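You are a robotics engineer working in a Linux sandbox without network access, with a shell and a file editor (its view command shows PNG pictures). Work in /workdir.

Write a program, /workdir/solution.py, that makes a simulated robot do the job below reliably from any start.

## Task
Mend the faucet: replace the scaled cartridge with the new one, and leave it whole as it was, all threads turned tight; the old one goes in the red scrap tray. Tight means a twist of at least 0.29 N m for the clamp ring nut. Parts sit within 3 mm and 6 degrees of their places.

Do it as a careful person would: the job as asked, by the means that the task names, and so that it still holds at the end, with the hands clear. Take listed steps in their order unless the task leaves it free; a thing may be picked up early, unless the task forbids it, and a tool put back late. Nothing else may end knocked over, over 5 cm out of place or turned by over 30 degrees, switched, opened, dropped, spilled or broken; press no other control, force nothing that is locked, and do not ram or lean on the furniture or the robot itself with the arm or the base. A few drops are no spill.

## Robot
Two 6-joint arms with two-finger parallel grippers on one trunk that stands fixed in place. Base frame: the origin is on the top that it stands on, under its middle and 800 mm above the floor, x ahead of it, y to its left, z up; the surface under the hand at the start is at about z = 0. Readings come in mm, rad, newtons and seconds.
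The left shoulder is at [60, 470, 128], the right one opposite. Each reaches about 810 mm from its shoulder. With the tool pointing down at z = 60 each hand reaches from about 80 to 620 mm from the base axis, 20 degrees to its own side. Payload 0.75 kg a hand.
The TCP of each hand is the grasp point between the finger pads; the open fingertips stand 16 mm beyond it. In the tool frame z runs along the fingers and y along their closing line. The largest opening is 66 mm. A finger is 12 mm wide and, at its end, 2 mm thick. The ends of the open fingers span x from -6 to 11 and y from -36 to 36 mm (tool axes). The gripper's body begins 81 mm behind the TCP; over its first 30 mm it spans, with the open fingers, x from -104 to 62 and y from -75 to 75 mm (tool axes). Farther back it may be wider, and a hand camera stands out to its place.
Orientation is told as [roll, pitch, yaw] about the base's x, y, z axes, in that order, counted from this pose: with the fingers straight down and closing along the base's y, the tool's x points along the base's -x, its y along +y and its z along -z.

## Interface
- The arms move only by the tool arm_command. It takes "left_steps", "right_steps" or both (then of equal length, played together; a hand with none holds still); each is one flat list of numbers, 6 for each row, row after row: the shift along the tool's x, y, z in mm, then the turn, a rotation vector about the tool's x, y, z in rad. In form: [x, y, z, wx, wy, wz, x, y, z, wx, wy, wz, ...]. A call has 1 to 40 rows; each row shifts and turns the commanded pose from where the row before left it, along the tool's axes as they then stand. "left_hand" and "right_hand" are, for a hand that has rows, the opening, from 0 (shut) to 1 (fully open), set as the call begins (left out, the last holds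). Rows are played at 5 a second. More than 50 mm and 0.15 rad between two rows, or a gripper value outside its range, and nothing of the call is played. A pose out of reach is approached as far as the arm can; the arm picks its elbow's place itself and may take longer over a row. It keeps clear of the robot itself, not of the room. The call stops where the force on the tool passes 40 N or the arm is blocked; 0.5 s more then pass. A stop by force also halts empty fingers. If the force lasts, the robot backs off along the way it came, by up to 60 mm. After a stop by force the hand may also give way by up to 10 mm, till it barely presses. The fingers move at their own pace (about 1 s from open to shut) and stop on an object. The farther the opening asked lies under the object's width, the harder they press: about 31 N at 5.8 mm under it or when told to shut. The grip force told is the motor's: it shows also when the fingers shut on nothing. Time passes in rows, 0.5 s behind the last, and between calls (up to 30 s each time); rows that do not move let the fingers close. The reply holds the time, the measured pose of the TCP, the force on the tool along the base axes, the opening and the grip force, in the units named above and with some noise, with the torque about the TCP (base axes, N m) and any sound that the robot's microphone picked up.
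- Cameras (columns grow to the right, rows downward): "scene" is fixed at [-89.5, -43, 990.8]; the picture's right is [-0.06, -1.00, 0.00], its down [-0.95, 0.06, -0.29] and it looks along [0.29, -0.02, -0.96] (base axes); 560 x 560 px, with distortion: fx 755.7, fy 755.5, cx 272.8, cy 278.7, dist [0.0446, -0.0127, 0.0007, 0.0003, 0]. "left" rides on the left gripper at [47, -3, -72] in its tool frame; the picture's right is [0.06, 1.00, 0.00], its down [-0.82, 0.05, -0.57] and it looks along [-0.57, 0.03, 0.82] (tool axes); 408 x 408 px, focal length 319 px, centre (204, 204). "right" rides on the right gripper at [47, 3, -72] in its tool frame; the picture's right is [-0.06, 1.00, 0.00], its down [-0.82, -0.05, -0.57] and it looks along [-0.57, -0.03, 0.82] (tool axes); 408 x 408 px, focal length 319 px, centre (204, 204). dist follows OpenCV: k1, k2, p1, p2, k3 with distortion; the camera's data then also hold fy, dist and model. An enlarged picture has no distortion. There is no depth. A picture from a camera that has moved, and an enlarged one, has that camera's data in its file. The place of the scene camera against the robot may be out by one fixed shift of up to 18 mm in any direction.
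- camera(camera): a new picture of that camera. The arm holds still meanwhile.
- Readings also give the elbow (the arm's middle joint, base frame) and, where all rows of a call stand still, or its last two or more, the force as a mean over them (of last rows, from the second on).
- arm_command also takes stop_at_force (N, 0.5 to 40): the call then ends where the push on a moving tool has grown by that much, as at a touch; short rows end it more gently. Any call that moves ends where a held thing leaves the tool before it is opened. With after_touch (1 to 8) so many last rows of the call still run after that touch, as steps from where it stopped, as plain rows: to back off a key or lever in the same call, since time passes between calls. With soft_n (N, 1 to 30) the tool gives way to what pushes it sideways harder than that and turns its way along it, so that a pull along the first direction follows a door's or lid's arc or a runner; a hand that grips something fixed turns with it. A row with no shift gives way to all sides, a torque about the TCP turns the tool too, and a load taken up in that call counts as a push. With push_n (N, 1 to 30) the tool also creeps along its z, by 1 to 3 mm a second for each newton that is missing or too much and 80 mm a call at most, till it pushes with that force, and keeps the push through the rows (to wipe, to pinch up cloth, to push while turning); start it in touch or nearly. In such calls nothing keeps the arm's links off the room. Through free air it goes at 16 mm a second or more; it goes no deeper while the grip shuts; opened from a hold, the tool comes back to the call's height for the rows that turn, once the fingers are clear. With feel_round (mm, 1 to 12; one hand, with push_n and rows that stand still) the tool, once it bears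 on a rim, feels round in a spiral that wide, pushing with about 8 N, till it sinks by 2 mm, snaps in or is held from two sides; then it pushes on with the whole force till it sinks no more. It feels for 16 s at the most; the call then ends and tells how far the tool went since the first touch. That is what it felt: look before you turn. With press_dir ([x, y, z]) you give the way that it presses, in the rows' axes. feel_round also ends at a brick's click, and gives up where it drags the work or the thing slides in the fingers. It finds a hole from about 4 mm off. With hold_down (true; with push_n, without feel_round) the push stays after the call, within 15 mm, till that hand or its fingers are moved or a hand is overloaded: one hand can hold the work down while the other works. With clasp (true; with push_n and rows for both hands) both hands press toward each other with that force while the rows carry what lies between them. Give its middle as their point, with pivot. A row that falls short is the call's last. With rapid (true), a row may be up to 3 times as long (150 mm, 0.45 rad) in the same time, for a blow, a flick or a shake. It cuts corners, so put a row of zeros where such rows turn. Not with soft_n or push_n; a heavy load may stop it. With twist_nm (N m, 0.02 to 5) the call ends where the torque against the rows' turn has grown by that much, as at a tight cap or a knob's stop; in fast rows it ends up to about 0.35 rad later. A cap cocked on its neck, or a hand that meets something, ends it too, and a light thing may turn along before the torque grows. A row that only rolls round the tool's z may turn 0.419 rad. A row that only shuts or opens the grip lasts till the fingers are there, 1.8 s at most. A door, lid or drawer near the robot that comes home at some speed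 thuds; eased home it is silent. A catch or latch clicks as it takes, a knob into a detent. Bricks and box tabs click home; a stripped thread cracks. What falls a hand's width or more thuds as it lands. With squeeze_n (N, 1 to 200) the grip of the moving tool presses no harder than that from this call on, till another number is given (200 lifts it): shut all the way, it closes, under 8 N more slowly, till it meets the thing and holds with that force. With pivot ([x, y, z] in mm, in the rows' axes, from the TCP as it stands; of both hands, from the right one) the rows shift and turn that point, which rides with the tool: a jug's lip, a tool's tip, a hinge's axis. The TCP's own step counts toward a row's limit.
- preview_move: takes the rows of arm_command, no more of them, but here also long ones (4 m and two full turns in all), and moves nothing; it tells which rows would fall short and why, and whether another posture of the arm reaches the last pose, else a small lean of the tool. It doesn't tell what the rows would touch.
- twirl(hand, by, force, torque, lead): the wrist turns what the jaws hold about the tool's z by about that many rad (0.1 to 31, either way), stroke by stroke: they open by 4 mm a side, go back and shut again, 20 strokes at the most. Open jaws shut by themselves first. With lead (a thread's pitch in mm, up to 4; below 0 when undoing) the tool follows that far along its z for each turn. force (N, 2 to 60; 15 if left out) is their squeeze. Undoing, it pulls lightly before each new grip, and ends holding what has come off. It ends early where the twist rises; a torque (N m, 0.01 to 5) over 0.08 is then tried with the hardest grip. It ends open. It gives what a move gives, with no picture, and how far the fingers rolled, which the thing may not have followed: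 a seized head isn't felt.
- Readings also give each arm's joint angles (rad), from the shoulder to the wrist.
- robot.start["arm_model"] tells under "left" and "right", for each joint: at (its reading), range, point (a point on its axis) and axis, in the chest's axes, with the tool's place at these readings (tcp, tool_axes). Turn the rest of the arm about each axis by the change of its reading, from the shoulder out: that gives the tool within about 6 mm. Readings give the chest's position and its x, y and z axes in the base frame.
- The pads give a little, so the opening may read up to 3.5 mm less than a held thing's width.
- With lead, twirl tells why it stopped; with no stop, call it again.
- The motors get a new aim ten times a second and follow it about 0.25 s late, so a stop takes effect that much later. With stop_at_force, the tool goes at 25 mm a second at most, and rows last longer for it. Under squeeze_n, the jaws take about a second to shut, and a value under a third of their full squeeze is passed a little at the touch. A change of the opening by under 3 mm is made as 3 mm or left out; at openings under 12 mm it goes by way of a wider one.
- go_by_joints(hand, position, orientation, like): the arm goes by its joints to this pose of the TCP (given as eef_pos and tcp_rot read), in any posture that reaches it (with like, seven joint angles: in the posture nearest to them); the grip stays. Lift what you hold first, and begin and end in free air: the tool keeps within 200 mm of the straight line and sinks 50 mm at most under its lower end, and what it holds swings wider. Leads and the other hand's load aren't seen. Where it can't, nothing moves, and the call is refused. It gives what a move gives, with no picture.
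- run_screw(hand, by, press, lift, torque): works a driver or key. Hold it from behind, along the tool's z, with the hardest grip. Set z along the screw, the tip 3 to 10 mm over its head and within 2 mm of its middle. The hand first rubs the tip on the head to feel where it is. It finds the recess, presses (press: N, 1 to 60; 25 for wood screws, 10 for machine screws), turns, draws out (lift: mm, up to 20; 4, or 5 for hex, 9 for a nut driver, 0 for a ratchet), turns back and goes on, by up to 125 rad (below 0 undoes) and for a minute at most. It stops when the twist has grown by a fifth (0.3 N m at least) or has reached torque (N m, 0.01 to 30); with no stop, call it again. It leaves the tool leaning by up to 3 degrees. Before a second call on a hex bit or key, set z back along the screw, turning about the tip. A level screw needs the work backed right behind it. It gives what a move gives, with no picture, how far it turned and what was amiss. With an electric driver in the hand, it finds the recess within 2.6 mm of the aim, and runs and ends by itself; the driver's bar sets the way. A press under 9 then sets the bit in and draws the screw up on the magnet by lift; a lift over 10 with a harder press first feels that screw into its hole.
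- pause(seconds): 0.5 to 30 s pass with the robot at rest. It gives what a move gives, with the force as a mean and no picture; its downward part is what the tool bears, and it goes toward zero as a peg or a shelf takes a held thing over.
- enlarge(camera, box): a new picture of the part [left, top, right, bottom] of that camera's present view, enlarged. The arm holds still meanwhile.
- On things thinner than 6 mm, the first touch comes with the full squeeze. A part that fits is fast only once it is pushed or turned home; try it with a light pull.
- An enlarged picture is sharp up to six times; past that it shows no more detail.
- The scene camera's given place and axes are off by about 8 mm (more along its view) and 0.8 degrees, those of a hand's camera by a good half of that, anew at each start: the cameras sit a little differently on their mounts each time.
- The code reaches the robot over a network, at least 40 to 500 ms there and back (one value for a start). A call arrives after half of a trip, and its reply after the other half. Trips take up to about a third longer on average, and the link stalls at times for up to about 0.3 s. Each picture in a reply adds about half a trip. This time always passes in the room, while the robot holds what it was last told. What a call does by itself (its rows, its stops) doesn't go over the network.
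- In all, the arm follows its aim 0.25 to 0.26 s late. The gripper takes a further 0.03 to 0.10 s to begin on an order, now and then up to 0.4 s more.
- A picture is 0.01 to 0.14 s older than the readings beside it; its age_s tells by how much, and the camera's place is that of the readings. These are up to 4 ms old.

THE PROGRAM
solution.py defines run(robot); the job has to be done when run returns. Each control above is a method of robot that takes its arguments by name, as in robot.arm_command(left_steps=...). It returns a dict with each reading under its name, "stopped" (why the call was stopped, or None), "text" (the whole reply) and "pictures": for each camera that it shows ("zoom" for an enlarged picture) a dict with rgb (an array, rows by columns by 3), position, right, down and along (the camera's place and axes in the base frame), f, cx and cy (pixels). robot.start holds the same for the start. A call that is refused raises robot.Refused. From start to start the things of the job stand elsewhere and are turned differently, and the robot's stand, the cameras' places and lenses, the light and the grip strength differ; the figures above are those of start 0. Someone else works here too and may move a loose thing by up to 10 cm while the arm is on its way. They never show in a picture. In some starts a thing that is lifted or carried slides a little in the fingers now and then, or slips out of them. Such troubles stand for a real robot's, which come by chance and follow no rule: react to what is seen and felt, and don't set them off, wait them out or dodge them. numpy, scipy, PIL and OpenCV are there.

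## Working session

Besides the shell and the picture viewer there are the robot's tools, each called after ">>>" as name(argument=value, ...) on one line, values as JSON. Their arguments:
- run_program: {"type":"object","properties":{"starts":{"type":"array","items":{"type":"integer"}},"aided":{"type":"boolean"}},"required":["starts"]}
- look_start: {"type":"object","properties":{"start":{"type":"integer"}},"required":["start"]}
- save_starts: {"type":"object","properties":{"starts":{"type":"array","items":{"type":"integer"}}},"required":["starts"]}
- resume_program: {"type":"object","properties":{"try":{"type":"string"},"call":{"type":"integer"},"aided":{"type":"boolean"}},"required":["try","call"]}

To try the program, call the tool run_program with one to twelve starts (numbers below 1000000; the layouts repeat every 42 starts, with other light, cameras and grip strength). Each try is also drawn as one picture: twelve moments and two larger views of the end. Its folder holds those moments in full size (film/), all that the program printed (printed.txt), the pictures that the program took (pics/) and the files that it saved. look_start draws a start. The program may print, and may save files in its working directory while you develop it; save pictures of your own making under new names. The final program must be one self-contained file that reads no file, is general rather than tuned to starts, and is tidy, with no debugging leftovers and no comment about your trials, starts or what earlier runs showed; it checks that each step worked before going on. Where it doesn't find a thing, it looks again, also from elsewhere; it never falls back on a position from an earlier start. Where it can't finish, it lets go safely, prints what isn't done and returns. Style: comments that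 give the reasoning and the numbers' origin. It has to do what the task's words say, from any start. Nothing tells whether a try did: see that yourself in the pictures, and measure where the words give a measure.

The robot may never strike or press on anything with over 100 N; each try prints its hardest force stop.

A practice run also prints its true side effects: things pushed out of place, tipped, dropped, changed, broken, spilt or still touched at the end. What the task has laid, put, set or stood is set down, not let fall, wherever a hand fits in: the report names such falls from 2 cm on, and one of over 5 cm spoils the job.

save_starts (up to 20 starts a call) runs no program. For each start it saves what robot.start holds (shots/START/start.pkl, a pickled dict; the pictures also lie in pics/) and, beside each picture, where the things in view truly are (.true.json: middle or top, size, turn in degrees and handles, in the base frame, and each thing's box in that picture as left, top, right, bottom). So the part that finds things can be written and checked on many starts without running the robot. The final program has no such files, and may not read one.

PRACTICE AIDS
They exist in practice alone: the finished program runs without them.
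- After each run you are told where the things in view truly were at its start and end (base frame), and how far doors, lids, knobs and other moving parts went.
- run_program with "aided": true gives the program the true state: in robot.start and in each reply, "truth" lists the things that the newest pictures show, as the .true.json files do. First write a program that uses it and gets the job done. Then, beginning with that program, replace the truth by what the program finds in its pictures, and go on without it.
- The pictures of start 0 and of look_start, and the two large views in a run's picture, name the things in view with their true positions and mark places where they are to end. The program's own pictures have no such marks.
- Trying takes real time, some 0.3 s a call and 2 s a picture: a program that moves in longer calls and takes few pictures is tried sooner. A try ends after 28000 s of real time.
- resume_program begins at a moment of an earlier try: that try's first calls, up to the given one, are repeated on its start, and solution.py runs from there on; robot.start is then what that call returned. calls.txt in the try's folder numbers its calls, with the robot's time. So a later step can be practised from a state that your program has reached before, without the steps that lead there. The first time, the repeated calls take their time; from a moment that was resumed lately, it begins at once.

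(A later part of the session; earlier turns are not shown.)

>>> run_program(starts=[71,76,130,131,132,133,134,135], aided=true)

```text
start 71: the program ran to its end; ended at 1219 s after 534 calls; force stops 0; side effects: none; picture: runs/034_start71/film.png
truly, at the start (base frame, mm): new cartridge middle [94.0, 78.0, 17.0], turned -90.0 degrees; dome cover middle [250.0, 50.0, 102.0], turned -90.0 degrees; faucet handle middle [250.0, 16.0, 136.0], turned -90.0 degrees; scrap top [350.0, -180.0, 13.0], turned -90.0 degrees; red scrap tray middle [350.0, -180.0, 23.0], turned -90.0 degrees; faucet body middle [250.0, 22.0, 52.0], turned -90.0 degrees; blue work board middle [290.0, 40.0, 13.0], turned -90.0 degrees; faucet leaflet middle [533.0, 40.0, 133.0], turned -90.0 degrees; new toilet roll middle [560.0, -270.0, 57.0], turned 0.0 degrees; check stamp middle [450.0, -360.0, 35.0], turned -90.0 degrees; measuring jug middle [520.0, 370.0, 73.0], turned 140.0 degrees; cleaning check card middle [280.0, -440.0, 0.0], turned -88.0 degrees
truly, at the end (base frame, mm): new cartridge middle [250.0, 48.0, 98.0], turned -90.0 degrees; clamp ring nut middle [250.0, 50.0, 98.0], turned -15.0 degrees; dome cover middle [250.0, 50.0, 102.0], turned -86.0 degrees; faucet handle middle [250.0, 17.0, 136.0], turned -90.0 degrees; scaled cartridge middle [352.0, -177.0, 50.0], turned -90.0 degrees; scrap top [350.0, -180.0, 13.0], turned -90.0 degrees; cleaning check card middle [280.0, -440.0, 0.0], turned -88.0 degrees; mug middle [350.0, 570.0, 48.0], turned 0.0 degrees; check stamp middle [450.0, -360.0, 35.0], turned -90.0 degrees; ink pad middle [464.0, -525.0, 7.0], turned 0.0 degrees; measuring jug middle [520.0, 370.0, 73.0], turned 140.0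 degrees; glass cleaner spray middle [550.0, 515.0, 135.0], turned 0.0 degrees; red scrap tray middle [350.0, -180.0, 23.0], turned -90.0 degrees; new toilet roll middle [560.0, -270.0, 57.0], turned 0.0 degrees; sponge middle [320.0, 770.0, 16.0]
truly, parts that move: ink pad lid turns from 0 (shut) to 180 (open) degrees: 180 at the start, 180 to 180 on the way, 180 at the end
[155] While trying to take off the clamp ring nut: DROPPED clamp ring nut.
[215] While trying to take off the clamp ring nut: DROPPED clamp ring nut.
[308] While trying to put in the new cartridge: DROPPED new cartridge.
[466] The nut is tight: 0.47 N m after 3.1 turns.
[534] The faucet is mended.

start 76: the program ran to its end; ended at 1203 s after 542 calls; force stops 0; side effects: none; picture: runs/034_start76/film.png
truly, at the start (base frame, mm): new cartridge middle [253.0, 144.0, 46.0], turned -159.0 degrees; dome cover middle [250.0, -50.0, 102.0], turned -90.0 degrees; faucet handle middle [250.0, -84.0, 136.0], turned -90.0 degrees; scrap top [350.0, -280.0, 13.0], turned -90.0 degrees; faucet body middle [250.0, -78.0, 52.0], turned -90.0 degrees; red scrap tray middle [350.0, -280.0, 23.0], turned -90.0 degrees; blue work board middle [290.0, -60.0, 13.0], turned -90.0 degrees; faucet leaflet middle [533.0, -60.0, 133.0], turned -90.0 degrees; new toilet roll middle [560.0, -370.0, 57.0], turned 0.0 degrees; measuring jug middle [520.0, 270.0, 73.0], turned 140.0 degrees; cleaning check card middle [280.0, -540.0, 0.0], turned -88.0 degrees
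truly, at the end (base frame, mm): new cartridge middle [250.0, -52.0, 98.0], turned -90.0 degrees; clamp ring nut middle [250.0, -50.0, 98.0], turned -172.0 degrees; dome cover middle [250.0, -50.0, 102.0], turned -95.0 degrees; faucet handle middle [250.0, -84.0, 136.0], turned -91.0 degrees; scaled cartridge middle [346.0, -266.0, 50.0], turned -90.0 degrees; scrap top [351.0, -280.0, 13.0], turned -90.0 degrees; cleaning check card middle [280.0, -540.0, 0.0], turned -88.0 degrees; red scrap tray middle [351.0, -280.0, 23.0], turned -90.0 degrees; check stamp middle [450.0, -460.0, 35.0], turned -90.0 degrees; measuring jug middle [520.0, 270.0, 73.0], turned 140.0 degrees; new toilet roll middle [560.0, -370.0, 57.0], turned 0.0 degrees; ink pad middle [464.0, -625.0, 7.0], turned 0.0 degrees; faucet body middle [250.0, -79.0, 52.0], turned -90.0 degrees
truly, parts that move: ink pad lid turns from 0 (shut) to 180 (open) degrees: 180 at the start, 180 to 180 on the way, 180 at the end
[184] While trying to put the scaled cartridge in the tray: DROPPED scaled cartridge.
[229] While trying to put on the clamp ring nut: DROPPED clamp ring nut.
[253] While trying to put on the clamp ring nut: the clamp ring nut slipped out of the fingers.
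[276] While trying to put on the clamp ring nut: DROPPED clamp ring nut.
[471] The nut is tight: 0.45 N m after 3.1 turns.
[542] The faucet is mended.

start 130: the program ran to its end; ended at 1472 s after 648 calls; force stops 0; side effects: none; picture: runs/034_start130/film.png
truly, at the start (base frame, mm): new cartridge middle [137.0, 108.0, 46.0], turned 108.0 degrees; dome cover middle [200.0, 0.0, 102.0], turned -90.0 degrees; faucet handle middle [200.0, -34.0, 136.0], turned -90.0 degrees; scrap top [300.0, -230.0, 13.0], turned -90.0 degrees; red scrap tray middle [300.0, -230.0, 23.0], turned -90.0 degrees; faucet body middle [200.0, -28.0, 52.0], turned -90.0 degrees; blue work board middle [240.0, -10.0, 13.0], turned -90.0 degrees; faucet leaflet middle [483.0, -10.0, 133.0], turned -90.0 degrees; new toilet roll middle [510.0, -320.0, 57.0], turned 0.0 degrees; measuring jug middle [470.0, 320.0, 73.0], turned 140.0 degrees; glass cleaner spray trigger middle [463.0, 465.0, 225.0], turned to -0.0 degrees (shut 0.0, open 20.0)
truly, at the end (base frame, mm): clamp ring nut middle [200.0, 1.0, 98.0], turned -154.0 degrees; dome cover middle [200.0, 1.0, 102.0], turned 109.0 degrees; faucet handle middle [199.0, -33.0, 136.0], turned -92.0 degrees; scaled cartridge middle [302.0, -227.0, 50.0], turned -90.0 degrees; scrap top [300.0, -229.0, 13.0], turned -90.0 degrees; glass cleaner spray trigger middle [463.0, 465.0, 225.0], turned to -0.0 degrees (shut 0.0, open 20.0); bathroom cleaner spray trigger middle [423.0, 585.0, 225.0], turned to -0.0 degrees (shut 0.0, open 20.0); mug middle [300.0, 520.0, 48.0], turned 0.0 degrees; cleaning check card middle [230.0, -490.0, 0.0], turned -88.0 degrees; check stamp middle [400.0, -410.0, 35.0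], turned -90.0 degrees; glass cleaner spray middle [500.0, 465.0, 135.0], turned 0.0 degrees; bathroom cleaner spray middle [460.0, 585.0, 135.0], turned 0.0 degrees; measuring jug middle [470.0, 320.0, 73.0], turned 140.0 degrees; red scrap tray middle [300.0, -229.0, 23.0], turned -90.0 degrees; wall soap dispenser push pad middle [506.0, 690.0, 262.0], slid to -0.0 (shut 0.0, open 12.0); ink pad middle [414.0, -575.0, 7.0], turned 0.0 degrees
truly, parts that move: glass cleaner spray trigger turns from 0 (shut) to 20 (open) degrees: -0 at the start, -0 to -0 on the way, -0 at the end; bathroom cleaner spray trigger turns from 0 (shut) to 20 (open) degrees: -0 at the start, -0 to -0 on the way, -0 at the end; wall soap dispenser push pad slides from 0 (shut) to 12 (open) mm: -0 at the start, -0 to -0 on the way, -0 at the end; ink pad lid turns from 0 (shut) to 180 (open) degrees: 180 at the start, 180 to 180 on the way, 180 at the end; second drawer unit drawer slides from 0 (shut) to 535 (open) mm: 0 at the start, 0 to 0 on the way, 0 at the end
[244] While trying to put on the clamp ring nut: the clamp ring nut slipped out of the fingers.
[385] The nut is tight: 0.44 N m after 3.0 turns.
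[393] While trying to put on the dome cover: DROPPED dome cover.
[422] While trying to put on the dome cover: DROPPED dome cover.
[648] The faucet is mended.

start 131: the program ran to its end; ended at 1164 s after 510 calls; force stops 0; side effects: none; picture: runs/034_start131/film.png
truly, at the start (base frame, mm): new cartridge middle [230.0, 191.0, 46.0], turned -106.0 degrees; dome cover middle [250.0, 0.0, 102.0], turned -90.0 degrees; faucet handle middle [250.0, -34.0, 136.0], turned -90.0 degrees; scrap top [350.0, -230.0, 13.0], turned -90.0 degrees; red scrap tray middle [350.0, -230.0, 23.0], turned -90.0 degrees; faucet body middle [250.0, -28.0, 52.0], turned -90.0 degrees; blue work board middle [290.0, -10.0, 13.0], turned -90.0 degrees; faucet leaflet middle [533.0, -10.0, 133.0], turned -90.0 degrees; measuring jug middle [520.0, 320.0, 73.0], turned 140.0 degrees; new toilet roll middle [560.0, -320.0, 57.0], turned 0.0 degrees; check stamp middle [450.0, -410.0, 35.0], turned -90.0 degrees; cleaning check card middle [280.0, -490.0, 0.0], turned -88.0 degrees
truly, at the end (base frame, mm): clamp ring nut middle [250.0, 0.0, 98.0], turned -70.0 degrees; dome cover middle [250.0, 0.0, 102.0], turned -90.0 degrees; faucet handle middle [251.0, -34.0, 136.0], turned -88.0 degrees; scaled cartridge middle [352.0, -231.0, 50.0], turned -90.0 degrees; scrap top [350.0, -230.0, 13.0], turned -90.0 degrees; cleaning check card middle [280.0, -490.0, 0.0], turned -88.0 degrees; check stamp middle [450.0, -410.0, 35.0], turned -90.0 degrees; red scrap tray middle [350.0, -230.0, 23.0], turned -90.0 degrees; measuring jug middle [520.0, 320.0, 73.0], turned 140.0 degrees; ink pad middle [464.0, -575.0, 7.0], turned 0.0 degrees; new toilet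 roll middle [560.0, -320.0, 57.0], turned 0.0 degrees; night light middle [625.0, -510.0, 163.0], turned -90.0 degrees; ink pad lid middle [535.0, -575.0, 2.0], turned to 180.0 degrees (shut 0.0, open 180.0)
truly, parts that move: ink pad lid turns from 0 (shut) to 180 (open) degrees: 180 at the start, 180 to 180 on the way, 180 at the end
[66] While trying to take off the handle: DROPPED handle.
[397] The nut is tight: 0.45 N m after 3.1 turns.
[447] While trying to put on the handle: DROPPED handle.
[467] While trying to put on the handle: DROPPED handle.
[510] The faucet is mended.

start 132: the program ran to its end; ended at 870 s after 443 calls; force stops 0; side effects: none; picture: runs/034_start132/film.png
truly, at the start (base frame, mm): new cartridge middle [224.0, 230.0, 46.0], turned -175.0 degrees; dome cover middle [250.0, 0.0, 102.0], turned -90.0 degrees; faucet handle middle [250.0, -34.0, 136.0], turned -90.0 degrees; scrap top [350.0, -230.0, 13.0], turned -90.0 degrees; faucet body middle [250.0, -28.0, 52.0], turned -90.0 degrees; red scrap tray middle [350.0, -230.0, 23.0], turned -90.0 degrees; blue work board middle [290.0, -10.0, 13.0], turned -90.0 degrees; faucet leaflet middle [533.0, -10.0, 133.0], turned -90.0 degrees; measuring jug middle [520.0, 320.0, 73.0], turned 140.0 degrees; new toilet roll middle [560.0, -320.0, 57.0], turned 0.0 degrees; glass cleaner spray middle [550.0, 465.0, 135.0], turned 0.0 degrees; mug middle [350.0, 520.0, 48.0], turned 0.0 degrees
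truly, at the end (base frame, mm): clamp ring nut middle [250.0, 1.0, 98.0], turned -66.0 degrees; dome cover middle [250.0, 1.0, 102.0], turned -93.0 degrees; faucet handle middle [250.0, -33.0, 136.0], turned -91.0 degrees; scaled cartridge middle [338.0, -203.0, 50.0], turned -91.0 degrees; scrap top [350.0, -230.0, 13.0], turned -90.0 degrees; mug middle [350.0, 520.0, 48.0], turned 0.0 degrees; cleaning check card middle [280.0, -490.0, 0.0], turned -88.0 degrees; check stamp middle [450.0, -410.0, 35.0], turned -90.0 degrees; red scrap tray middle [350.0, -230.0, 23.0], turned -90.0 degrees; glass cleaner spray middle [550.0, 465.0, 135.0], turned 0.0 degrees; measuring jug middle [520.0, 320.0, 73.0], turned 140.0 degrees; new toilet roll middle [560.0, -320.0, 57.0], turned 0.0 degrees
truly, parts that move: ink pad lid turns from 0 (shut) to 180 (open) degrees: 180 at the start, 180 to 180 on the way, 180 at the end
[194] While trying to put the scaled cartridge in the tray: DROPPED scaled cartridge.
[353] The nut is tight: 0.44 N m after 3.1 turns.
[397] While trying to put on the handle: DROPPED handle.
[443] The faucet is mended.

start 133: the program ran to its end; ended at 1434 s after 574 calls; force stops 0; side effects: none; picture: runs/034_start133/film.png
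truly, at the start (base frame, mm): new cartridge middle [264.0, 160.0, 46.0], turned 19.0 degrees; dome cover middle [250.0, 0.0, 102.0], turned -90.0 degrees; faucet handle middle [250.0, -34.0, 136.0], turned -90.0 degrees; scrap top [350.0, -230.0, 13.0], turned -90.0 degrees; red scrap tray middle [350.0, -230.0, 23.0], turned -90.0 degrees; faucet body middle [250.0, -28.0, 52.0], turned -90.0 degrees; blue work board middle [290.0, -10.0, 13.0], turned -90.0 degrees; faucet leaflet middle [533.0, -10.0, 133.0], turned -90.0 degrees; new toilet roll middle [560.0, -320.0, 57.0], turned 0.0 degrees; measuring jug middle [520.0, 320.0, 73.0], turned 140.0 degrees
truly, at the end (base frame, mm): clamp ring nut middle [250.0, 0.0, 98.0], turned -163.0 degrees; dome cover middle [250.0, 0.0, 102.0], turned -97.0 degrees; faucet handle middle [249.0, -33.0, 136.0], turned -92.0 degrees; scaled cartridge middle [350.0, -229.0, 50.0], turned -90.0 degrees; scrap top [350.0, -229.0, 13.0], turned -90.0 degrees; mug middle [350.0, 520.0, 48.0], turned 0.0 degrees; cleaning check card middle [280.0, -490.0, 0.0], turned -88.0 degrees; check stamp middle [450.0, -410.0, 35.0], turned -90.0 degrees; red scrap tray middle [350.0, -229.0, 23.0], turned -90.0 degrees; glass cleaner spray middle [550.0, 465.0, 135.0], turned 0.0 degrees; bathroom cleaner spray middle [510.0, 585.0, 135.0], turned 0.0 degrees; measuring jug middle [520.0, 320.0, 73.0], turned 140.0 degrees
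truly, parts that move: ink pad lid turns from 0 (shut) to 180 (open) degrees: 180 at the start, 180 to 180 on the way, 180 at the end; glass cleaner spray trigger turns from 0 (shut) to 20 (open) degrees: -0 at the start, -0 to -0 on the way, -0 at the end; bathroom cleaner spray trigger turns from 0 (shut) to 20 (open) degrees: -0 at the start, -0 to -0 on the way, -0 at the end; wall soap dispenser push pad slides from 0 (shut) to 12 (open) mm: -0 at the start, -0 to -0 on the way, -0 at the end
[171] While trying to take off the clamp ring nut: DROPPED clamp ring nut.
[389] The nut is tight: 0.40 N m after 3.1 turns.
[400] While trying to put on the dome cover: DROPPED dome cover.
[437] While trying to put on the dome cover: DROPPED dome cover.
[574] The faucet is mended.

start 134: the program ran to its end; ended at 1699 s after 641 calls; force stops 0; side effects: none; picture: runs/034_start134/film.png
truly, at the start (base frame, mm): new cartridge middle [179.0, 168.0, 46.0], turned 49.0 degrees; dome cover middle [200.0, 50.0, 102.0], turned -90.0 degrees; faucet handle middle [200.0, 16.0, 136.0], turned -90.0 degrees; scrap top [300.0, -180.0, 13.0], turned -90.0 degrees; faucet body middle [200.0, 22.0, 52.0], turned -90.0 degrees; red scrap tray middle [300.0, -180.0, 23.0], turned -90.0 degrees; faucet leaflet middle [483.0, 40.0, 133.0], turned -90.0 degrees; blue work board middle [240.0, 40.0, 13.0], turned -90.0 degrees; measuring jug middle [470.0, 370.0, 73.0], turned 140.0 degrees; glass cleaner spray trigger middle [463.0, 515.0, 225.0], turned to -0.0 degrees (shut 0.0, open 20.0); new toilet roll middle [510.0, -270.0, 57.0], turned 0.0 degrees; glass cleaner spray middle [500.0, 515.0, 135.0], turned 0.0 degrees
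truly, at the end (base frame, mm): new cartridge middle [201.0, 48.0, 98.0], turned -90.0 degrees; clamp ring nut middle [200.0, 50.0, 98.0], turned -71.0 degrees; dome cover middle [200.0, 50.0, 102.0], turned 79.0 degrees; faucet handle middle [200.0, 16.0, 136.0], turned -91.0 degrees; scaled cartridge middle [300.0, -178.0, 50.0], turned 33.0 degrees; scrap top [300.0, -180.0, 13.0], turned -90.0 degrees; glass cleaner spray trigger middle [463.0, 515.0, 225.0], turned to -0.0 degrees (shut 0.0, open 20.0); bathroom cleaner spray trigger middle [423.0, 635.0, 225.0], turned to -0.0 degrees (shut 0.0, open 20.0); cleaning check card middle [230.0, -440.0, 0.0], turned -88.0 degrees; mug middle [300.0, 570.0, 48.0], turned 0.0 degrees; check stamp middle [400.0, -360.0, 35.0], turned -90.0 degrees; measuring jug middle [470.0, 370.0, 73.0], turned 140.0 degrees; glass cleaner spray middle [500.0, 515.0, 135.0], turned 0.0 degrees; ink pad middle [414.0, -525.0, 7.0], turned 0.0 degrees; bathroom cleaner spray middle [460.0, 635.0, 135.0], turned 0.0 degrees; red scrap tray middle [300.0, -180.0, 23.0], turned -90.0 degrees
truly, parts that move: glass cleaner spray trigger turns from 0 (shut) to 20 (open) degrees: -0 at the start, -0 to -0 on the way, -0 at the end; bathroom cleaner spray trigger turns from 0 (shut) to 20 (open) degrees: -0 at the start, -0 to -0 on the way, -0 at the end; wall soap dispenser push pad slides from 0 (shut) to 12 (open) mm: -0 at the start, -0 to -0 on the way, -0 at the end; call reset key slides from 0 (shut) to 3 (open) mm: -0 at the start, -0 to -0 on the way, -0 at the end; ink pad lid turns from 0 (shut) to 180 (open) degrees: 180 at the start, 180 to 180 on the way, 180 at the end; second drawer unit drawer slides from 0 (shut)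 to 535 (open) mm: 0 at the start, 0 to 0 on the way, 0 at the end
[86] While trying to take off the dome cover: DROPPED dome cover.
[358] While trying to put the scaled cartridge in the tray: DROPPED scaled cartridge.
[381] While trying to put the scaled cartridge in the tray: the scaled cartridge slipped out of the fingers.
[574] The nut is tight: 0.42 N m after 3.1 turns.
[641] The faucet is mended.

start 135: the program ran to its end; ended at 1983 s after 757 calls; force stops 0; side effects: none; picture: runs/034_start135/film.png
truly, at the start (base frame, mm): new cartridge middle [159.0, 211.0, 46.0], turned -167.0 degrees; dome cover middle [250.0, 50.0, 102.0], turned -90.0 degrees; faucet handle middle [250.0, 16.0, 136.0], turned -90.0 degrees; scrap top [350.0, -180.0, 13.0], turned -90.0 degrees; faucet body middle [250.0, 22.0, 52.0], turned -90.0 degrees; blue work board middle [290.0, 40.0, 13.0], turned -90.0 degrees; red scrap tray middle [350.0, -180.0, 23.0], turned -90.0 degrees; faucet leaflet middle [533.0, 40.0, 133.0], turned -90.0 degrees; measuring jug middle [520.0, 370.0, 73.0], turned 140.0 degrees; glass cleaner spray trigger middle [513.0, 515.0, 225.0], turned to -0.0 degrees (shut 0.0, open 20.0); new toilet roll middle [560.0, -270.0, 57.0], turned 0.0 degrees; check stamp middle [450.0, -360.0, 35.0], turned -90.0 degrees
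truly, at the end (base frame, mm): new cartridge middle [251.0, 49.0, 98.0], turned -90.0 degrees; clamp ring nut middle [250.0, 50.0, 98.0], turned -149.0 degrees; dome cover middle [250.0, 50.0, 102.0], turned 88.0 degrees; faucet handle middle [250.0, 17.0, 136.0], turned -90.0 degrees; scaled cartridge middle [352.0, -183.0, 50.0], turned -80.0 degrees; scrap top [350.0, -180.0, 13.0], turned -90.0 degrees; glass cleaner spray trigger middle [513.0, 515.0, 225.0], turned to -0.0 degrees (shut 0.0, open 20.0); cleaning check card middle [280.0, -440.0, 0.0], turned -88.0 degrees; mug middle [350.0, 570.0, 48.0], turned 0.0 degrees; bathroom cleaner spray trigger middle [473.0, 635.0, 225.0], turned to -0.0 degrees (shut 0.0, open 20.0); check stamp middle [450.0, -360.0, 35.0], turned -90.0 degrees; measuring jug middle [520.0, 370.0, 73.0], turned 140.0 degrees; ink pad middle [464.0, -525.0, 7.0], turned 0.0 degrees; glass cleaner spray middle [550.0, 515.0, 135.0], turned 0.0 degrees; bathroom cleaner spray middle [510.0, 635.0, 135.0], turned 0.0 degrees; red scrap tray middle [350.0, -180.0, 23.0], turned -90.0 degrees
truly, parts that move: glass cleaner spray trigger turns from 0 (shut) to 20 (open) degrees: -0 at the start, -0 to -0 on the way, -0 at the end; bathroom cleaner spray trigger turns from 0 (shut) to 20 (open) degrees: -0 at the start, -0 to -0 on the way, -0 at the end; ink pad lid turns from 0 (shut) to 180 (open) degrees: 180 at the start, 180 to 180 on the way, 180 at the end
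[90] While trying to take off the dome cover: DROPPED dome cover.
[351] While trying to take off the clamp ring nut: the clamp ring nut slipped out of the fingers.
[409] While trying to put the scaled cartridge in the tray: DROPPED scaled cartridge.
[464] While trying to put the scaled cartridge in the tray: the scaled cartridge slipped out of the fingers.
[507] While trying to put in the new cartridge: DROPPED new cartridge.
[687] The nut is tight: 0.45 N m after 3.1 turns.
[757] The faucet is mended.
```

```bash
cd /workdir && for r in 034_start130:420:600 034_start135:88:290; do IFS=: read a b c <<< "$r"; echo "== $a"; awk -v b=$b -v c=$c '$1>=b && $1<=c' runs/$a/trace.txt | grep -E "identify|detour|PRINT|DROP|take |confirm |spot" | cut -c1-200; done
```

```text
== 034_start130
 420   923 take dome cover True  l [ 12.7 151.4  39.2] y-129 l56.3 w54.5 F[ 3.5 -2.5  0.4] M-0.1 grip 29.1 to [  1.6 132.4  37. ] b-152 t90
 421   926 DROP dome cover [  9.  144.3  99.7] b172 t160
 422   927 PRINT While trying to put on the dome cover: DROPPED dome cover.
 433   958 identify dome cover 4 near [  5.1 149.1  50. ] q0.52 w724 4s [ 18.  137.   45.5] b178 t180 | true c[ 19. 137.  27.] b18 t180 (mine c[ 18.1 137.   27.6])
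 433   958 detour dome cover to [  1.6 132.4  37. ] b-152 t90 leans [ 20.5 141.1  39.7] y-122 l56.1 [  1.  138.7  41.2] y-62 l43.9
 435   973 confirm dome cover True q0.36 [ 19.9 139.5  45.5] b-172 t180 | true c[ 19. 137.  27.] b18 t180 (mine c[ 20.  139.5  27.6])
 441   982 take dome cover True  l [ 21.9 143.8  40.1] y-112 l56.4 w54.2 F[-0.2  0.5  0.3] M0.06 grip 28.8 to [  1.6 132.4  37. ] b-152 t90
 460  1020 identify dome cover 4 near [ -6.  149.3  37. ] q0.38 w207 4s [  0.7 134.3  37.4] b28 t89 | true c[ -7. 150.  37.] b118 t90 (mine c[ -7.8 150.1  37.5])
 463  1030 spot [[-4.0, 151.0]]
 465  1036 spot [[-13.0, 152.0]]
 467  1040 spot [[-9.0, 146.0]]
 469  1044 spot [[-9.0, 157.0], [-167.0, 62.0]]
 475  1059 identify dome cover 3 near [-167.5   62.3   30. ] q0.12 w-46 3s [-121.3    4.    39.8] b-8 t57 | true c[ -7. 150.  37.] b118 t90 (mine c[-106.2    4.7   49.6])
 477  1070 spot []
 479  1076 spot [[-14.0, 141.0], [-155.0, 71.0]]
 481  1082 spot [[-161.0, 46.0], [-76.0, -9.0]]
 489  1106 identify dome cover 3 near [-75.8  -9.1  30. ] q0.16 w-24 3s [-52.3  27.   24.7] b0 t64 | true c[ -7. 150.  37.] b118 t90 (mine c[-36.2  27.7  32.4])
 491  1116 spot [[6.0, 174.0], [135.0, -146.0]]
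 499  1137 identify dome cover 4 near [ 135.5 -146.3   30. ] q0.16 w-36 4s [ 115.8 -216.4   38.1] b-5 t100 | true c[ -7. 150.  37.] b118 t90 (mine c[ 117.6 -198.8   34.9])
 501  1150 spot [[-1.0, 158.0], [-149.0, -231.0]]
 509  1171 identify dome cover 4 near [-148.7 -231.    30. ] q0.10 w-81 3s [-108.8 -179.4   23.7] b-2 t58 | true c[ -7. 150.  37.] b118 t90 (mine c[ -93.5 -179.4   33.1])
 511  1181 spot [[-31.0, -336.0], [64.0, -347.0]]
 517  1197 identify dome cover 3 near [ -31.  -335.5   30. ] q0.17 w-23 3s [  -3.1 -311.9   26.4] b-0 t65 | true c[ -7. 150.  37.] b118 t90 (mine c[  -3.4 -295.7   34.1])
 523  1216 identify dome cover 3 near [  64.2 -346.7   30. ] q0.23 w23 3s [ 103.1 -316.2   29.9] b1 t64 | true c[ -7. 150.  37.] b118 t90 (mine c[ 102.8 -300.2   37.8])
 525  1226 spot [[-8.0, 194.0], [-147.0, -362.0]]
 535  1254 identify dome cover 4 near [ -7.5 193.9  30. ] q0.39 w217 3s [  0.1 134.3  37.4] b27 t89 | true c[ -7. 150.  37.] b118 t90 (mine c[ -8.1 150.2  37.7])
 544  1283 identify dome cover 8 near [ -7.5 193.9  30. ] q0.40 w446 6s [  0.3 134.4  37.4] b27 t89 | true c[ -7. 150.  37.] b118 t90 (mine c[ -7.9 150.3  37.7])
 544  1283 detour dome cover to [  8. 143.   9.] b27 t0 leans [ -6.8 153.4  42. ] y118 l43.1 [ 12.8 142.6  29.2] y175 l56.2
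 548  1310 confirm dome cover True q0.39 [  1.8 135.7  37.4] b27 t89 | true c[ -7. 150.  37.] b118 t90 (mine c[ -6.5 151.5  37.7])
 553  1318 take dome cover True  l [ -7.2 154.2  41.3] y118 l42.7 w54.1 F[ 1.6 -1.9 -0.6] M-0.19 grip 28.8 to [  8. 143.   9.] b27 t0
 567  1347 confirm dome cover True q0.30 [  7.  142.7   9. ] b26 t0 | true c[  8. 142.  27.] b-138 t0 (mine c[  7.  142.7  26.9])
 569  1355 confirm dome cover True q0.42 [  7.3 142.2   9. ] b24 t0 | true c[  8. 142.  27.] b-138 t0 (mine c[  7.3 142.2  26.9])
 574  1362 take dome cover True  l [  8.1 139.5  30.6] y-66 l0.2 w54.1 F[-0.3  0.8  0.9] M0.01 grip 28.8 to [-0.   0.6 84. ] b-0 t0
== 034_start135
  89   219 DROP dome cover [  4.1  64.9 155.5] b-0 t0
  90   220 PRINT While trying to take off the dome cover: DROPPED dome cover.
 101   255 identify dome cover 4 near [ 4.  64.8 50. ] q0.46 w573 7s [ -5.9 139.3  46.2] b177 t180 | true c[ -6. 139.  27.] b-2 t180 (mine c[ -5.9 139.3  28.3])
 110   289 identify dome cover 8 near [ 4.  64.8 50. ] q0.43 w997 11s [ -6.2 139.2  46.2] b176 t180 | true c[ -6. 139.  27.] b-2 t180 (mine c[ -6.1 139.2  28.3])
 110   289 detour dome cover to [ 21.  132.1  37. ] b-154 t90 leans [ -3.4 143.2  40.5] y-124 l56.0 [ 20.7 138.4  41.2] y-64 l43.9
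 112   315 confirm dome cover False q0.24 [ -6.2 139.2  46.2] b176 t180 | true c[ -6. 139.  27.] b-2 t180 (mine c[ -6.1 139.2  28.3])
 112   315 take dome cover False  l [ 22.2 183.1  68. ] y-124 l55.9 w65.9 F[ 0.2 -0.6  4.2] M-0.06 grip 0.1 to [ 21.  132.1  37. ] b-154 t90
 121   342 identify dome cover 4 near [ -6.1 139.2  28.3] q0.43 w514 7s [ -6.6 139.   46.1] b173 t179 | true c[ -6. 139.  27.] b-2 t180 (mine c[ -6.5 138.9  28.2])
 121   342 detour dome cover to [ 20.2 131.7  37. ] b-157 t90 leans [ -3.7 142.8  40.2] y-127 l56.2 [ 20.2 138.   41.2] y-67 l43.9
 128   373 take dome cover True SURE l [ -3.9 142.5  41.1] y-127 l56.3 w54.4 F[ 0.1 -0.3  0. ] M0.0 grip 33.1 to [ 20.2 131.7  37. ] b-157 t90
 148   415 identify dome cover 4 near [ 14.3 149.1  37. ] q0.33 w155 6s [ 19.9 132.1  37.8] b23 t89 | true c[ 14. 149.  37.] b113 t90 (mine c[ 12.8 148.5  38. ])
 151   428 spot [[17.0, 146.0]]
 153   434 spot [[5.0, 147.0], [-61.0, 181.0]]
 161   457 identify dome cover 4 near [-61.2 181.4  30. ] q0.06 w-95 6s [-83.2 126.7  29.5] b7 t59 | true c[ 14. 149.  37.] b113 t90 (mine c[-98.6 126.7  38.8])
 163   471 spot [[12.0, 149.0], [-24.0, 316.0]]
 169   489 identify dome cover 3 near [-24.1 315.8  30. ] q0.17 w-24 3s [-50.9 292.6  26. ] b3 t67 | true c[ 14. 149.  37.] b113 t90 (mine c[-51.1 276.2  33.1])
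 171   498 spot [[11.0, 150.0], [-132.0, 229.0]]
 179   520 identify dome cover 4 near [-131.7  229.1   30. ] q0.11 w-93 5s [-104.8  252.8   20.8] b9 t62 | true c[ 14. 149.  37.] b113 t90 (mine c[-89.  253.   29.1])
 181   535 spot []
 183   539 spot [[-73.0, 28.0], [-145.0, 93.0]]
 191   562 identify dome cover 4 near [-73.2  28.1  30. ] q0.16 w-45 7s [-61.4 -24.8  40.6] b36 t67 | true c[ 14. 149.  37.] b113 t90 (mine c[-45.  -25.8  47.6])
 200   597 identify dome cover 4 near [-145.3   93.2   30. ] q0.10 w-100 6s [-78.4  53.2  40.9] b154 t111 | true c[ 14. 149.  37.] b113 t90 (mine c[-95.2  53.7  34.6])
 204   616 spot [[24.0, 162.0], [137.0, -159.0]]
 210   630 identify dome cover 3 near [ 137.  -158.9   30. ] q0.22 w12 4s [ 204.1 -143.4   57.2] b-159 t122 | true c[ 14. 149.  37.] b113 t90 (mine c[ 188.9 -143.7   47.8])
 214   651 spot [[-68.0, -107.0], [-138.0, -30.0]]
 224   685 identify dome cover 4 near [ -68.1 -106.8   30. ] q0.16 w-44 6s [  3.4 -92.5  95.4] b151 t110 | true c[ 14. 149.  37.] b113 t90 (mine c[-13.4 -92.   89.2])
 234   726 identify dome cover 4 near [-137.6  -29.8   30. ] q0.15 w-55 5s [-123.6    6.2   51.9] b1 t61 | true c[ 14. 149.  37.] b113 t90 (mine c[-108.     6.4   60.6])
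 238   745 spot [[37.0, 174.0], [61.0, -354.0]]
 244   759 identify dome cover 3 near [  61.5 -354.2   30. ] q0.25 w29 3s [ 102.6 -317.2   32. ] b-1 t62 | true c[ 14. 149.  37.] b113 t90 (mine c[ 102.7 -301.4   40.5])
 246   770 spot [[-133.0, -352.0], [-81.0, -330.0]]
 254   792 identify dome cover 4 near [-132.7 -351.9   30. ] q0.17 w-25 4s [ -75.3 -312.3   23.1] b-5 t64 | true c[ 14. 149.  37.] b113 t90 (mine c[ -74.8 -296.2   30.9])
 263   824 identify dome cover 4 near [ -81.1 -330.3   30. ] q0.13 w-62 4s [ -19.1 -297.7   31.9] b0 t96 | true c[ 14. 149.  37.] b113 t90 (mine c[ -19.2 -279.9   30.1])
 268   850 confirm dome cover True q0.33 [ 20.  133.2  37.8] b23 t89 | true c[ 14. 149.  37.] b113 t90 (mine c[ 13.  149.6  38. ])
 277   863 take dome cover True  l [ 13.2 152.3  41.7] y113 l43.2 w53.8 F[-0.8 -1.3 -1. ] M0.15 grip 32.7 to [  8. 143.   9.] b53 t0
```

```bash
cd /workdir && cat dev/src/37_matching.py && cat dev/src/35_things.py
```

```text
# ---------------------------------------------------------------------------------------------
# Finding a thing by its edges. Chrome has no colour of its own, and glare changes the others'.
# ---------------------------------------------------------------------------------------------

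SLANTS = 12                                 # edges are sorted by their direction
CUBE = 24.0                                 # a search takes in cubes of this size, in steps of 4 mm
CELLS = box(*[np.arange(-10, 11, 4)] * 3)

# quality is the share of a thing's edges that show, beyond chance. weight also grows with their
# length, and so prefers the pose that explains the most.
Match = collections.namedtuple("Match", "weight quality pose")
FAIR, GOOD = 0.28, 0.38


class Sight:
    """The edges in a picture, with the bodies that may hide a thing that is looked for."""

    def __init__(self, picture, bodies):
        self.picture, self.bodies, self.spreads = picture, bodies, {}
        image = blur(np.log(picture.rgb + 60), 0.8)         # the 60 evens out the grain of dark parts
        dx, dy = (cv2.Sobel(image, -1, *order, scale=1 / 8) for order in ((1, 0), (0, 1)))
        level, skew = blur((dx * dx - dy * dy).sum(2), 0.7), blur(2 * (dx * dy).sum(2), 0.7)
        strength, angle = np.hypot(level, skew) ** 0.5, np.arctan2(skew, level) / 2
        slopes = ((2e4 * strength * along(angle)).astype(np.int16) for along in (np.cos, np.sin))
        ridges = (cv2.Canny(*slopes, 1, 1, L2gradient=True) > 0) & (picture.hidden == 0)
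        # An edge counts in full from six times the grain on, and within 13 degrees of its slant.
        strength = ridges * ramp(strength / max(np.percentile(strength, 30), 0.004), 2, 6)
        self.lines = np.array([strength * ramp(np.cos(2 * (angle - math.pi * i / SLANTS)), 0.55, 0.9)
                               for i in range(SLANTS)], np.float32)

    def spread(self, reach):
        """For each slant, how much more of its edges than of the others' lies within reach pixels."""
        reach = max(1, round(reach))
        if reach not in self.spreads:
            disc = cv2.getStructuringElement(cv2.MORPH_ELLIPSE, (2 * reach + 1,) * 2)
            layers = np.array([blur(cv2.dilate(lines, disc), reach / 2) for lines in self.lines])
            self.spreads[reach] = layers - layers.mean(0)
        return self.spreads[reach]

    def trace(self, points, steps):
        """The pixels, normals and slants of pieces of edge, and their lengths across the view."""
        picture = self.picture
        pixels = picture.project(points)
        normals = (picture.project(points + steps) - pixels)[..., ::-1] * [-1, 1]
        slants = np.rint(np.arctan2(normals[..., 1], normals[..., 0]) / math.pi * SLANTS).astype(int) % SLANTS
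        return pixels, unit(normals), slants, norm(normals, axis=-1) * picture.depth(points) / picture.f

    def shown(self, thing, where):
        """The points of a thing's edges that the picture should show, and their trace."""
        picture, eye = self.picture, self.picture.pose[:3, 3]
        points, steps = (thing.edges(apply(inv(where), eye)) @ where[:3, :3].T).transpose(1, 0, 2)
        points = points + where[:3, 3]
        pixels = picture.project(points)
        keep = picture.inside(pixels) & (picture.lookup(picture.hidden, pixels) == 0) & (picture.depth(points) > 20)
        for body in self.bodies:
            keep &= ~body.hides(points, eye)
        return points[keep], *self.trace(points[keep], steps[keep])

    def read(self, layers, slants, pixels):
        size = self.picture.size
        if len(slants) == 0:
            return np.zeros(pixels.shape[:2])
        return sample(layers.reshape(-1, size), np.clip(pixels, 0, size - 1) + slants[:, None, None] * [0, size])


def judge(thing, sights, where):
    found, expected = 0.0, 60.0         # the 60 mm keep a mere sliver from counting as a good match
    for sight in sights:
        _, pixels, normals, slants, lengths = sight.shown(thing, where)
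        scale = sight.picture.f / max(sight.picture.depth(apply(where, thing.middle)), 60)      # pixels per mm
        # Edges that fall on one another, as those of a ring seen edge-on do, count once.
        apart = pixels[:, None] - pixels
        across, alike = np.abs((apart * normals).sum(2)) < max(1.5, 0.7 * scale), np.abs(normals @ normals.T) > 0.9
        shares = ramp(norm(apart, axis=2) / scale, 4, 2) * across * alike
        lengths = lengths / np.maximum(shares @ lengths / 6, 1)
        found += lengths @ sight.read(sight.spread(0.6 * scale), slants, pixels[:, None])[:, 0]
        expected += lengths.sum()
    return Match(found - 0.2 * expected, found / expected, where)


def best(matches):
    return max(matches, key=lambda match: match.weight, default=Match(0.0, 0.0, None))


ANY_WAY = np.diag([5, 5, 5, 0.2, 0.2, 0.2])     # freedoms: rows of nudges, each of its likely size
ON_THE_FLAT = ANY_WAY[[0, 1, 5]]


def fit_pose(thing, sights, start, freedoms=ANY_WAY, reaches=(5, 4, 3, 2, 1.5, 1, 1)):
    """Moves a thing along its freedoms, drawing each of its edges to the nearest like one."""
    to_middle = pose(np.eye(3), thing.middle)
    amounts, where = np.zeros(len(freedoms)), start
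    for reach in reaches:
        matrix, pull, middle = np.eye(len(amounts)), -amounts, apply(where, thing.middle)
        for sight in sights:
            picture = sight.picture
            points, pixels, normals, slants, lengths = sight.shown(thing, where)
            span = max(1.5, reach * picture.f / max(picture.depth(middle), 60))
            steps = np.arange(-round(3 * span), round(3 * span) + 1) / 2
            profile = sight.read(sight.lines, slants, pixels[:, None] + steps[:, None] * normals[:, None])
            profile *= np.exp(-(steps / span) ** 2)
            profile *= np.abs(steps - steps[profile.argmax(1), None]) < 1.1
            misses, weights = profile @ steps / (profile.sum(1) + 1e-9), profile.max(1) * lengths / span ** 2
            push = -edge_errors(picture, picture.pose, points, pixels, normals)[1][:, :3]
            slopes = np.c_[push, np.cross(points - middle, push)] @ freedoms.T
            matrix += (slopes.T * weights) @ slopes
            pull = pull + (slopes.T * weights) @ misses
        amounts = amounts + np.linalg.solve(matrix, pull)
        where = nudged(start @ to_middle, amounts @ freedoms) @ inv(to_middle)
    return judge(thing, sights, where)


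def hunt(part, sights, cubes):
    """Rough poses of a part, best first, with its lowest point in one of the cubes.

    Each attitude is sketched once for a cube's middle, and the sketch is slid over the picture."""
    attitudes, found = part.attitudes, []
    heights = -((part.corners - part.middle) @ attitudes[:, 2].T).min(0)
    for cube in cubes:
        middles, scores = cube + np.outer(heights, UP), np.zeros((len(attitudes), len(CELLS)), np.float32)
        middle = middles.mean(0)
        for sight in sights:
            picture = sight.picture
            if picture.depth(middle) < 70 or not picture.inside(picture.project(middle)):
                continue
            looks = np.einsum("ni,nij->nj", picture.pose[:3, 3] - middles, attitudes)
            sketches = part.sketches[(looks @ LOOKS.T).argmax(1)] @ attitudes.transpose(0, 2, 1)[:, None]
            pixels, _, slants, _ = sight.trace(sketches[:, :, 0] + middles[:, None], sketches[:, :, 1])
            layers, strides = sight.spread(2 * picture.f / picture.depth(middle)), [1, picture.size]
            places = np.rint(np.clip(pixels, 0, picture.size - 1)).astype(int) @ strides + slants * picture.size ** 2
            shifts = np.rint(picture.project(middle + CELLS) - picture.project(middle)).astype(int) @ strides
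            for place in places.T:
                scores += layers.take(place[:, None] + shifts, mode="wrap")
        for i in np.argsort(-scores.max(1))[:8]:
            if scores[i].max() > 0:
                place = middles[i] + CELLS[scores[i].argmax()] - attitudes[i] @ part.middle
                found.append((scores[i].max(), pose(attitudes[i], place)))
    kept = []
    for _, where in sorted(found, key=lambda item: -item[0]):
        if all(norm(step[:3]) > 10 or norm(step[3:]) > 0.45 for step in (gap(where, other) for other in kept)):
            kept.append(where)
            yield where


# ---------------------------------------------------------------------------------------------
# The things of the job
# ---------------------------------------------------------------------------------------------

PAD = np.array([3.3, 0.0, 8.0])     # the middle of the fingers' contact, in the tool's frame
LOOKS = sphere(200)                 # the directions that a thing is sketched from


class Body:
    """Something that takes up room: convex solids, given by their corners, and a pose."""

    def __init__(self, solids, where=None):
        self.solids, self.pose = solids, where
        self.lost = where is None       # while it is, a pose only tells where it was last seen
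        self.planes = [np.unique(ConvexHull(solid).equations.round(4), axis=0) for solid in solids]

    def covers(self):
        return [apply(self.pose, solid) for solid in self.solids]

    def lift(self, points, radii):
        """How far each ball must rise to be over the body; -inf where it passes beside it."""
        needed, radii = np.full(points.shape[:-1], -np.inf), np.broadcast_to(radii, points.shape[:-1])
        for planes, corners in zip(self.planes, self.covers()):
            outside = np.maximum(corners.min(0) - points, points - corners.max(0))[..., :2].max(-1)
            near = outside < radii
            normals = planes[:, :3] @ self.pose[:3, :3].T
            depths = radii[near][:, None] - (points[near] - self.pose[:3, 3]) @ normals.T - planes[:, 3]
            steps = depths / np.where(np.abs(normals[:, 2]) < 1e-6, 1e-6, normals[:, 2])
            roof = normals[:, 2] > -1e-6
            leave, enter = steps[:, roof].min(1), steps[:, ~roof].max(1)
            needed[near] = np.maximum(needed[near], np.where(leave > enter, leave, -np.inf))
        return needed

    def outside(self, points):
        """About how far each point, given in the body's own frame, is outside it; below 0 inside."""
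        return np.min([(points @ planes[:, :3].T + planes[:, 3]).max(1) for planes in self.planes], 0)

    def distance(self, points):
        return self.outside(apply(inv(self.pose), points))

    def hides(self, points, eye):
        points, eye = apply(inv(self.pose), points), apply(inv(self.pose), eye)
        hidden = np.zeros(len(points), bool)
        for planes in self.planes:
            near, far = (end @ planes[:, :3].T + planes[:, 3] + 0.5 for end in (points, eye))
            shares = near / (near - far + 1e-9)
            hidden |= np.where(near > far, shares, 0).max(1, initial=0) < np.where(near > far, 1, shares).min(1, initial=1)
        return hidden


class Thing(Body):
    """A body that the cameras know by its edges. Its origin is the middle of its foot, z its axis.

    Its surface is given as shells, each a list of rings that run anticlockwise and follow one
    another up the outside. Flat shells are marks on it."""

    def __init__(self, name, shells, solids):
        super().__init__(solids)
        self.name, self.corners = name, np.vstack(solids)
        self.middle = (self.corners.min(0) + self.corners.max(0)) / 2
        self.faces = np.vstack([np.stack([a, np.roll(a, -1, 0), np.roll(b, -1, 0), b], 1)
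                                for shell in shells for a, b in zip(shell, shell[1:])])
        self.normals = unit(np.cross(self.faces[:, 2] - self.faces[:, 0], self.faces[:, 3] - self.faces[:, 1]))
        sides = collections.defaultdict(list)
        for index, face in enumerate(self.faces.round(3).tolist()):
            for a, b in zip(face, face[1:] + face[:1]):
                if a != b:
                    sides[tuple(min(a, b) + max(a, b))].append(index)
        pieces = []
        for ends, faces in sides.items():       # in pieces of about 3 mm
            a, b = np.reshape(ends, (2, 3))
            count = max(1, round(norm(b - a) / 3))
            pieces += [np.r_[a + (b - a) * (i + 0.5) / count, (b - a) / count, faces[0], faces[-1]] for i in range(count)]
        self.pieces, self.sides = np.array(pieces)[:, :6].reshape(-1, 2, 3), np.array(pieces)[:, 6:].astype(int)
        self.sharp = (self.normals[self.sides].prod(1).sum(1) < 0.85) | (self.sides[:, 0] == self.sides[:, 1])

    def centre(self):
        return apply(self.pose, self.middle)

    def edges(self, eye):
        """The pieces (middle and length vector) of the outline and the creases that face an eye."""
        heights = ((eye - self.faces[:, 0]) * self.normals).sum(1)
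        front = heights > 0
        facing = front[self.sides].sum(1)
        pieces = self.pieces[(facing == 1) | (self.sharp & (facing == 2))]
        corners, rays = self.faces[front] - eye, pieces[:, 0] - eye
        hidden = rays @ self.normals[front].T + heights[front] < -0.35
        for walls in np.cross(np.roll(corners, -1, 1), corners).transpose(1, 2, 0):
            hidden &= rays @ walls >= 0
        return pieces[~hidden.any(1)]


# A way to grip: the point between the pads, the opening that it reads, and the closing line in
# the part's frame, where None stands for any line across the part's axis. A hold that is good for
# work on the faucet also tells how far the hand may then lean off the part's axis.
Hold = collections.namedtuple("Hold", "point width line lean", defaults=[-1])
LEANS = np.arange(-16, 16) * math.pi / 16


class Part(Thing):
    """A part of the faucet; its lever or lug points along its -y.

    seat is the height of its foot when it is home, and attitudes are the ways that it may lie
    after a fall. It is set down in the posture `upright`; from the `rightings` it tips into that
    by itself, and the `reposes` are the ones between, for a part that is upside down."""

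    def __init__(self, name, shells, marks, seat, holds, attitudes, upright, rightings, reposes):
        super().__init__(name, shells + marks, [convex(np.vstack(shell)) for shell in shells])
        self.seat, self.holds, self.attitudes = seat, holds, attitudes
        self.upright, self.rightings, self.reposes = upright, rightings, reposes
        self.bulk = np.vstack([solid.mean(0) + (solid[::step] - solid.mean(0)) * [share, share, 1]
                               for solid in self.solids for share, step in ((1, 1), (0.55, 3), (0.1, 7))])

    def sketches(self):
        """For each of the LOOKS, 48 pieces spread evenly over the edges that it shows."""
        sketches = []
        for look in LOOKS:
            pieces = self.edges(self.middle + 200 * look)
            run = np.cumsum(norm(np.cross(pieces[:, 1], look), axis=1))
            sketches.append(pieces[np.searchsorted(run, (np.arange(48) + 0.5) / 48 * run[-1])])
        return np.array(sketches) - [self.middle, np.zeros(3)]

    def resting(self, axes, point):
        """The pose with these axes that stands on a point of the ground with its middle over it."""
        return pose(axes, point - axes @ self.middle * [1, 1, 0] - UP * (self.corners @ axes[2]).min())

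    def grasps(self, where, mounting):
        """The tool's poses in the part's frame that come from above it, and the openings they read."""
        level = math.atan2(where[2, 0], -where[2, 1]) if abs(where[2, 2]) < 0.99 else 0.0
        for point, width, line, most in self.holds:
            lines = ring(1, 0, 12) @ turn([0, 0, -level]) if line is None else np.array([line, np.negative(line)])
            hand = hand_shape(width + 23)       # its balls stand 7 mm proud of the pads, and a lug 4 mm
            for line, lean in itertools.product(lines, LEANS[np.abs(LEANS) <= most] if mounting else LEANS):
                along = -UP if line[2] == 0 else np.array([1.0, 0, 0])
                axes = np.column_stack([np.cross(line, along), line, along]) @ turn([0, lean, 0])
                grasp = pose(axes, point - axes @ PAD)
                if is_from_above(where @ grasp) and (self.outside(apply(grasp, hand[:, :3])) > hand[:, 3]).all():
                    yield grasp, width


def is_from_above(tool):
    """The hand leans by 70 degrees at most, and its fingers are side by side rather than stacked."""
    return tool[2, 2] < -0.34 and abs(tool[2, 1]) < 0.76


def pitched(*degrees):
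    """Postures turned about x; a positive angle lowers the lever or the lug."""
    return [turn([math.radians(angle), 0, 0]) for angle in degrees]


def rolled(*degrees):
    return [turn([0, math.radians(angle), 0]) for angle in degrees]


def tipped(*degrees):
    """Postures of a round part, tipped toward any of its sides."""
    return [pitch @ turn([0, 0, spin]) for pitch in pitched(*degrees) for spin in np.radians(range(0, 360, 30))]


def every_tilt(count):
    return np.array([turn(unit(np.cross(UP, axis)) * math.acos(axis[2])) for axis in sphere(count)])


# All sizes are fitted to the parts' edges in pictures; heights and widths agree with touch.

def make_cartridge(name):
    shells = [lathe((0, 0), (17.6, 0), (17.6, 44), (0, 44)), lathe((11.2, 44), (11.2, 53.8), (0, 53.8)),
              prism((4.5, 4.5, 53.8), (4.5, 4.5, 73.5), (0, 0, 73.5)),
              bar((-17.2, 3.6, 26.5, 36), (-20.9, 3.6, 26.5, 36))]
    holds = [Hold(UP * 65, 8, line, 0.4) for line in ([1, 0, 0], [0, 1, 0])]
    holds += [Hold(UP * z, 34, None) for z in (28, 14, 38)]
    return Part(name, shells, [], 61, holds, every_tilt(300), np.eye(3), [], tipped(90))


def make_nut():
    shells = [lathe((24.7, 0), (24.9, 21.8), (11.8, 21.8), (11.8, 20.8), (22.5, 20.8), (22.5, 0), (24.7, 0))]
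    holds = [Hold(UP * 12, 48.2, None, 0), Hold(UP * 11, 20.5, [0, 0, 1])]
    return Part("clamp ring nut", shells, [], 87, holds, every_tilt(150), np.eye(3), tipped(22.5, 34), tipped(90))


def make_dome():
    shells = [lathe((28, 0), (28, 25.5), (13.6, 35.8), (13.6, 33), (25.5, 25.7), (25.5, 0), (28, 0))]
    return Part("dome cover", shells, [], 84, [Hold(UP * 13, 53.5, None, 0)], every_tilt(150),
                np.eye(3), tipped(22.5, 34), tipped(90))


def make_handle():
    shells = [lathe((0, 0), (17.9, 0), (17.9, 17.8), (15.1, 21.5), (0, 21.5)),
              bar((-16, 8.6, 9.3, 18.4), (-83, 7.5, 20.5, 26.4))]
    socket = prism((0, 0, -0.1), (4.4, 4.4, -0.1))
    dots = [[rim + [x, 0, 0] for rim in lathe((3.1, 21.6), (0, 21.6), count=8)] for x in (-5, 5)]
    holds = [Hold(UP * 12, 35, [1, 0, 0], 0), Hold(UP * 12, 35, None)]
    holds += [Hold(np.array([0, y, z]), width, line) for y, z in ((-34, 16.5), (-55, 19.5))
              for width, line in ((15.5, [1, 0, 0]), (7, [0, 0, 1]))]
    attitudes = [turn([0, 0, yaw]) @ pitch @ roll for yaw in np.radians(range(0, 360, 10))
                 for pitch in pitched(-14, 0, 16, 33) for roll in rolled(*range(0, 360, 30))]
    # Off its rest it leans over the hub's rim onto the end of the lever.
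    return Part("handle", shells, [socket] + dots, 122, holds, np.array(attitudes), pitched(16.5)[0],
                rolled(42, -42) + pitched(-22.5, -45, -56), rolled(90, -90) + pitched(177))


def make_tray():
    walls = [box((x - 2, x + 2), (-55, 55), (0, 28)) for x in (-48, 48)]
    walls += [box((-50, 50), (y - 2, y + 2), (0, 28)) for y in (-53, 53)]
    shell = prism((47, 52, 0), (49.8, 54.8, 28.6), (47.9, 52.9, 28.6), (47.3, 52.3, 3), (0, 0, 3))
    return Thing("scrap tray", [shell], walls)


TRAY_FLOOR = 4.0
```

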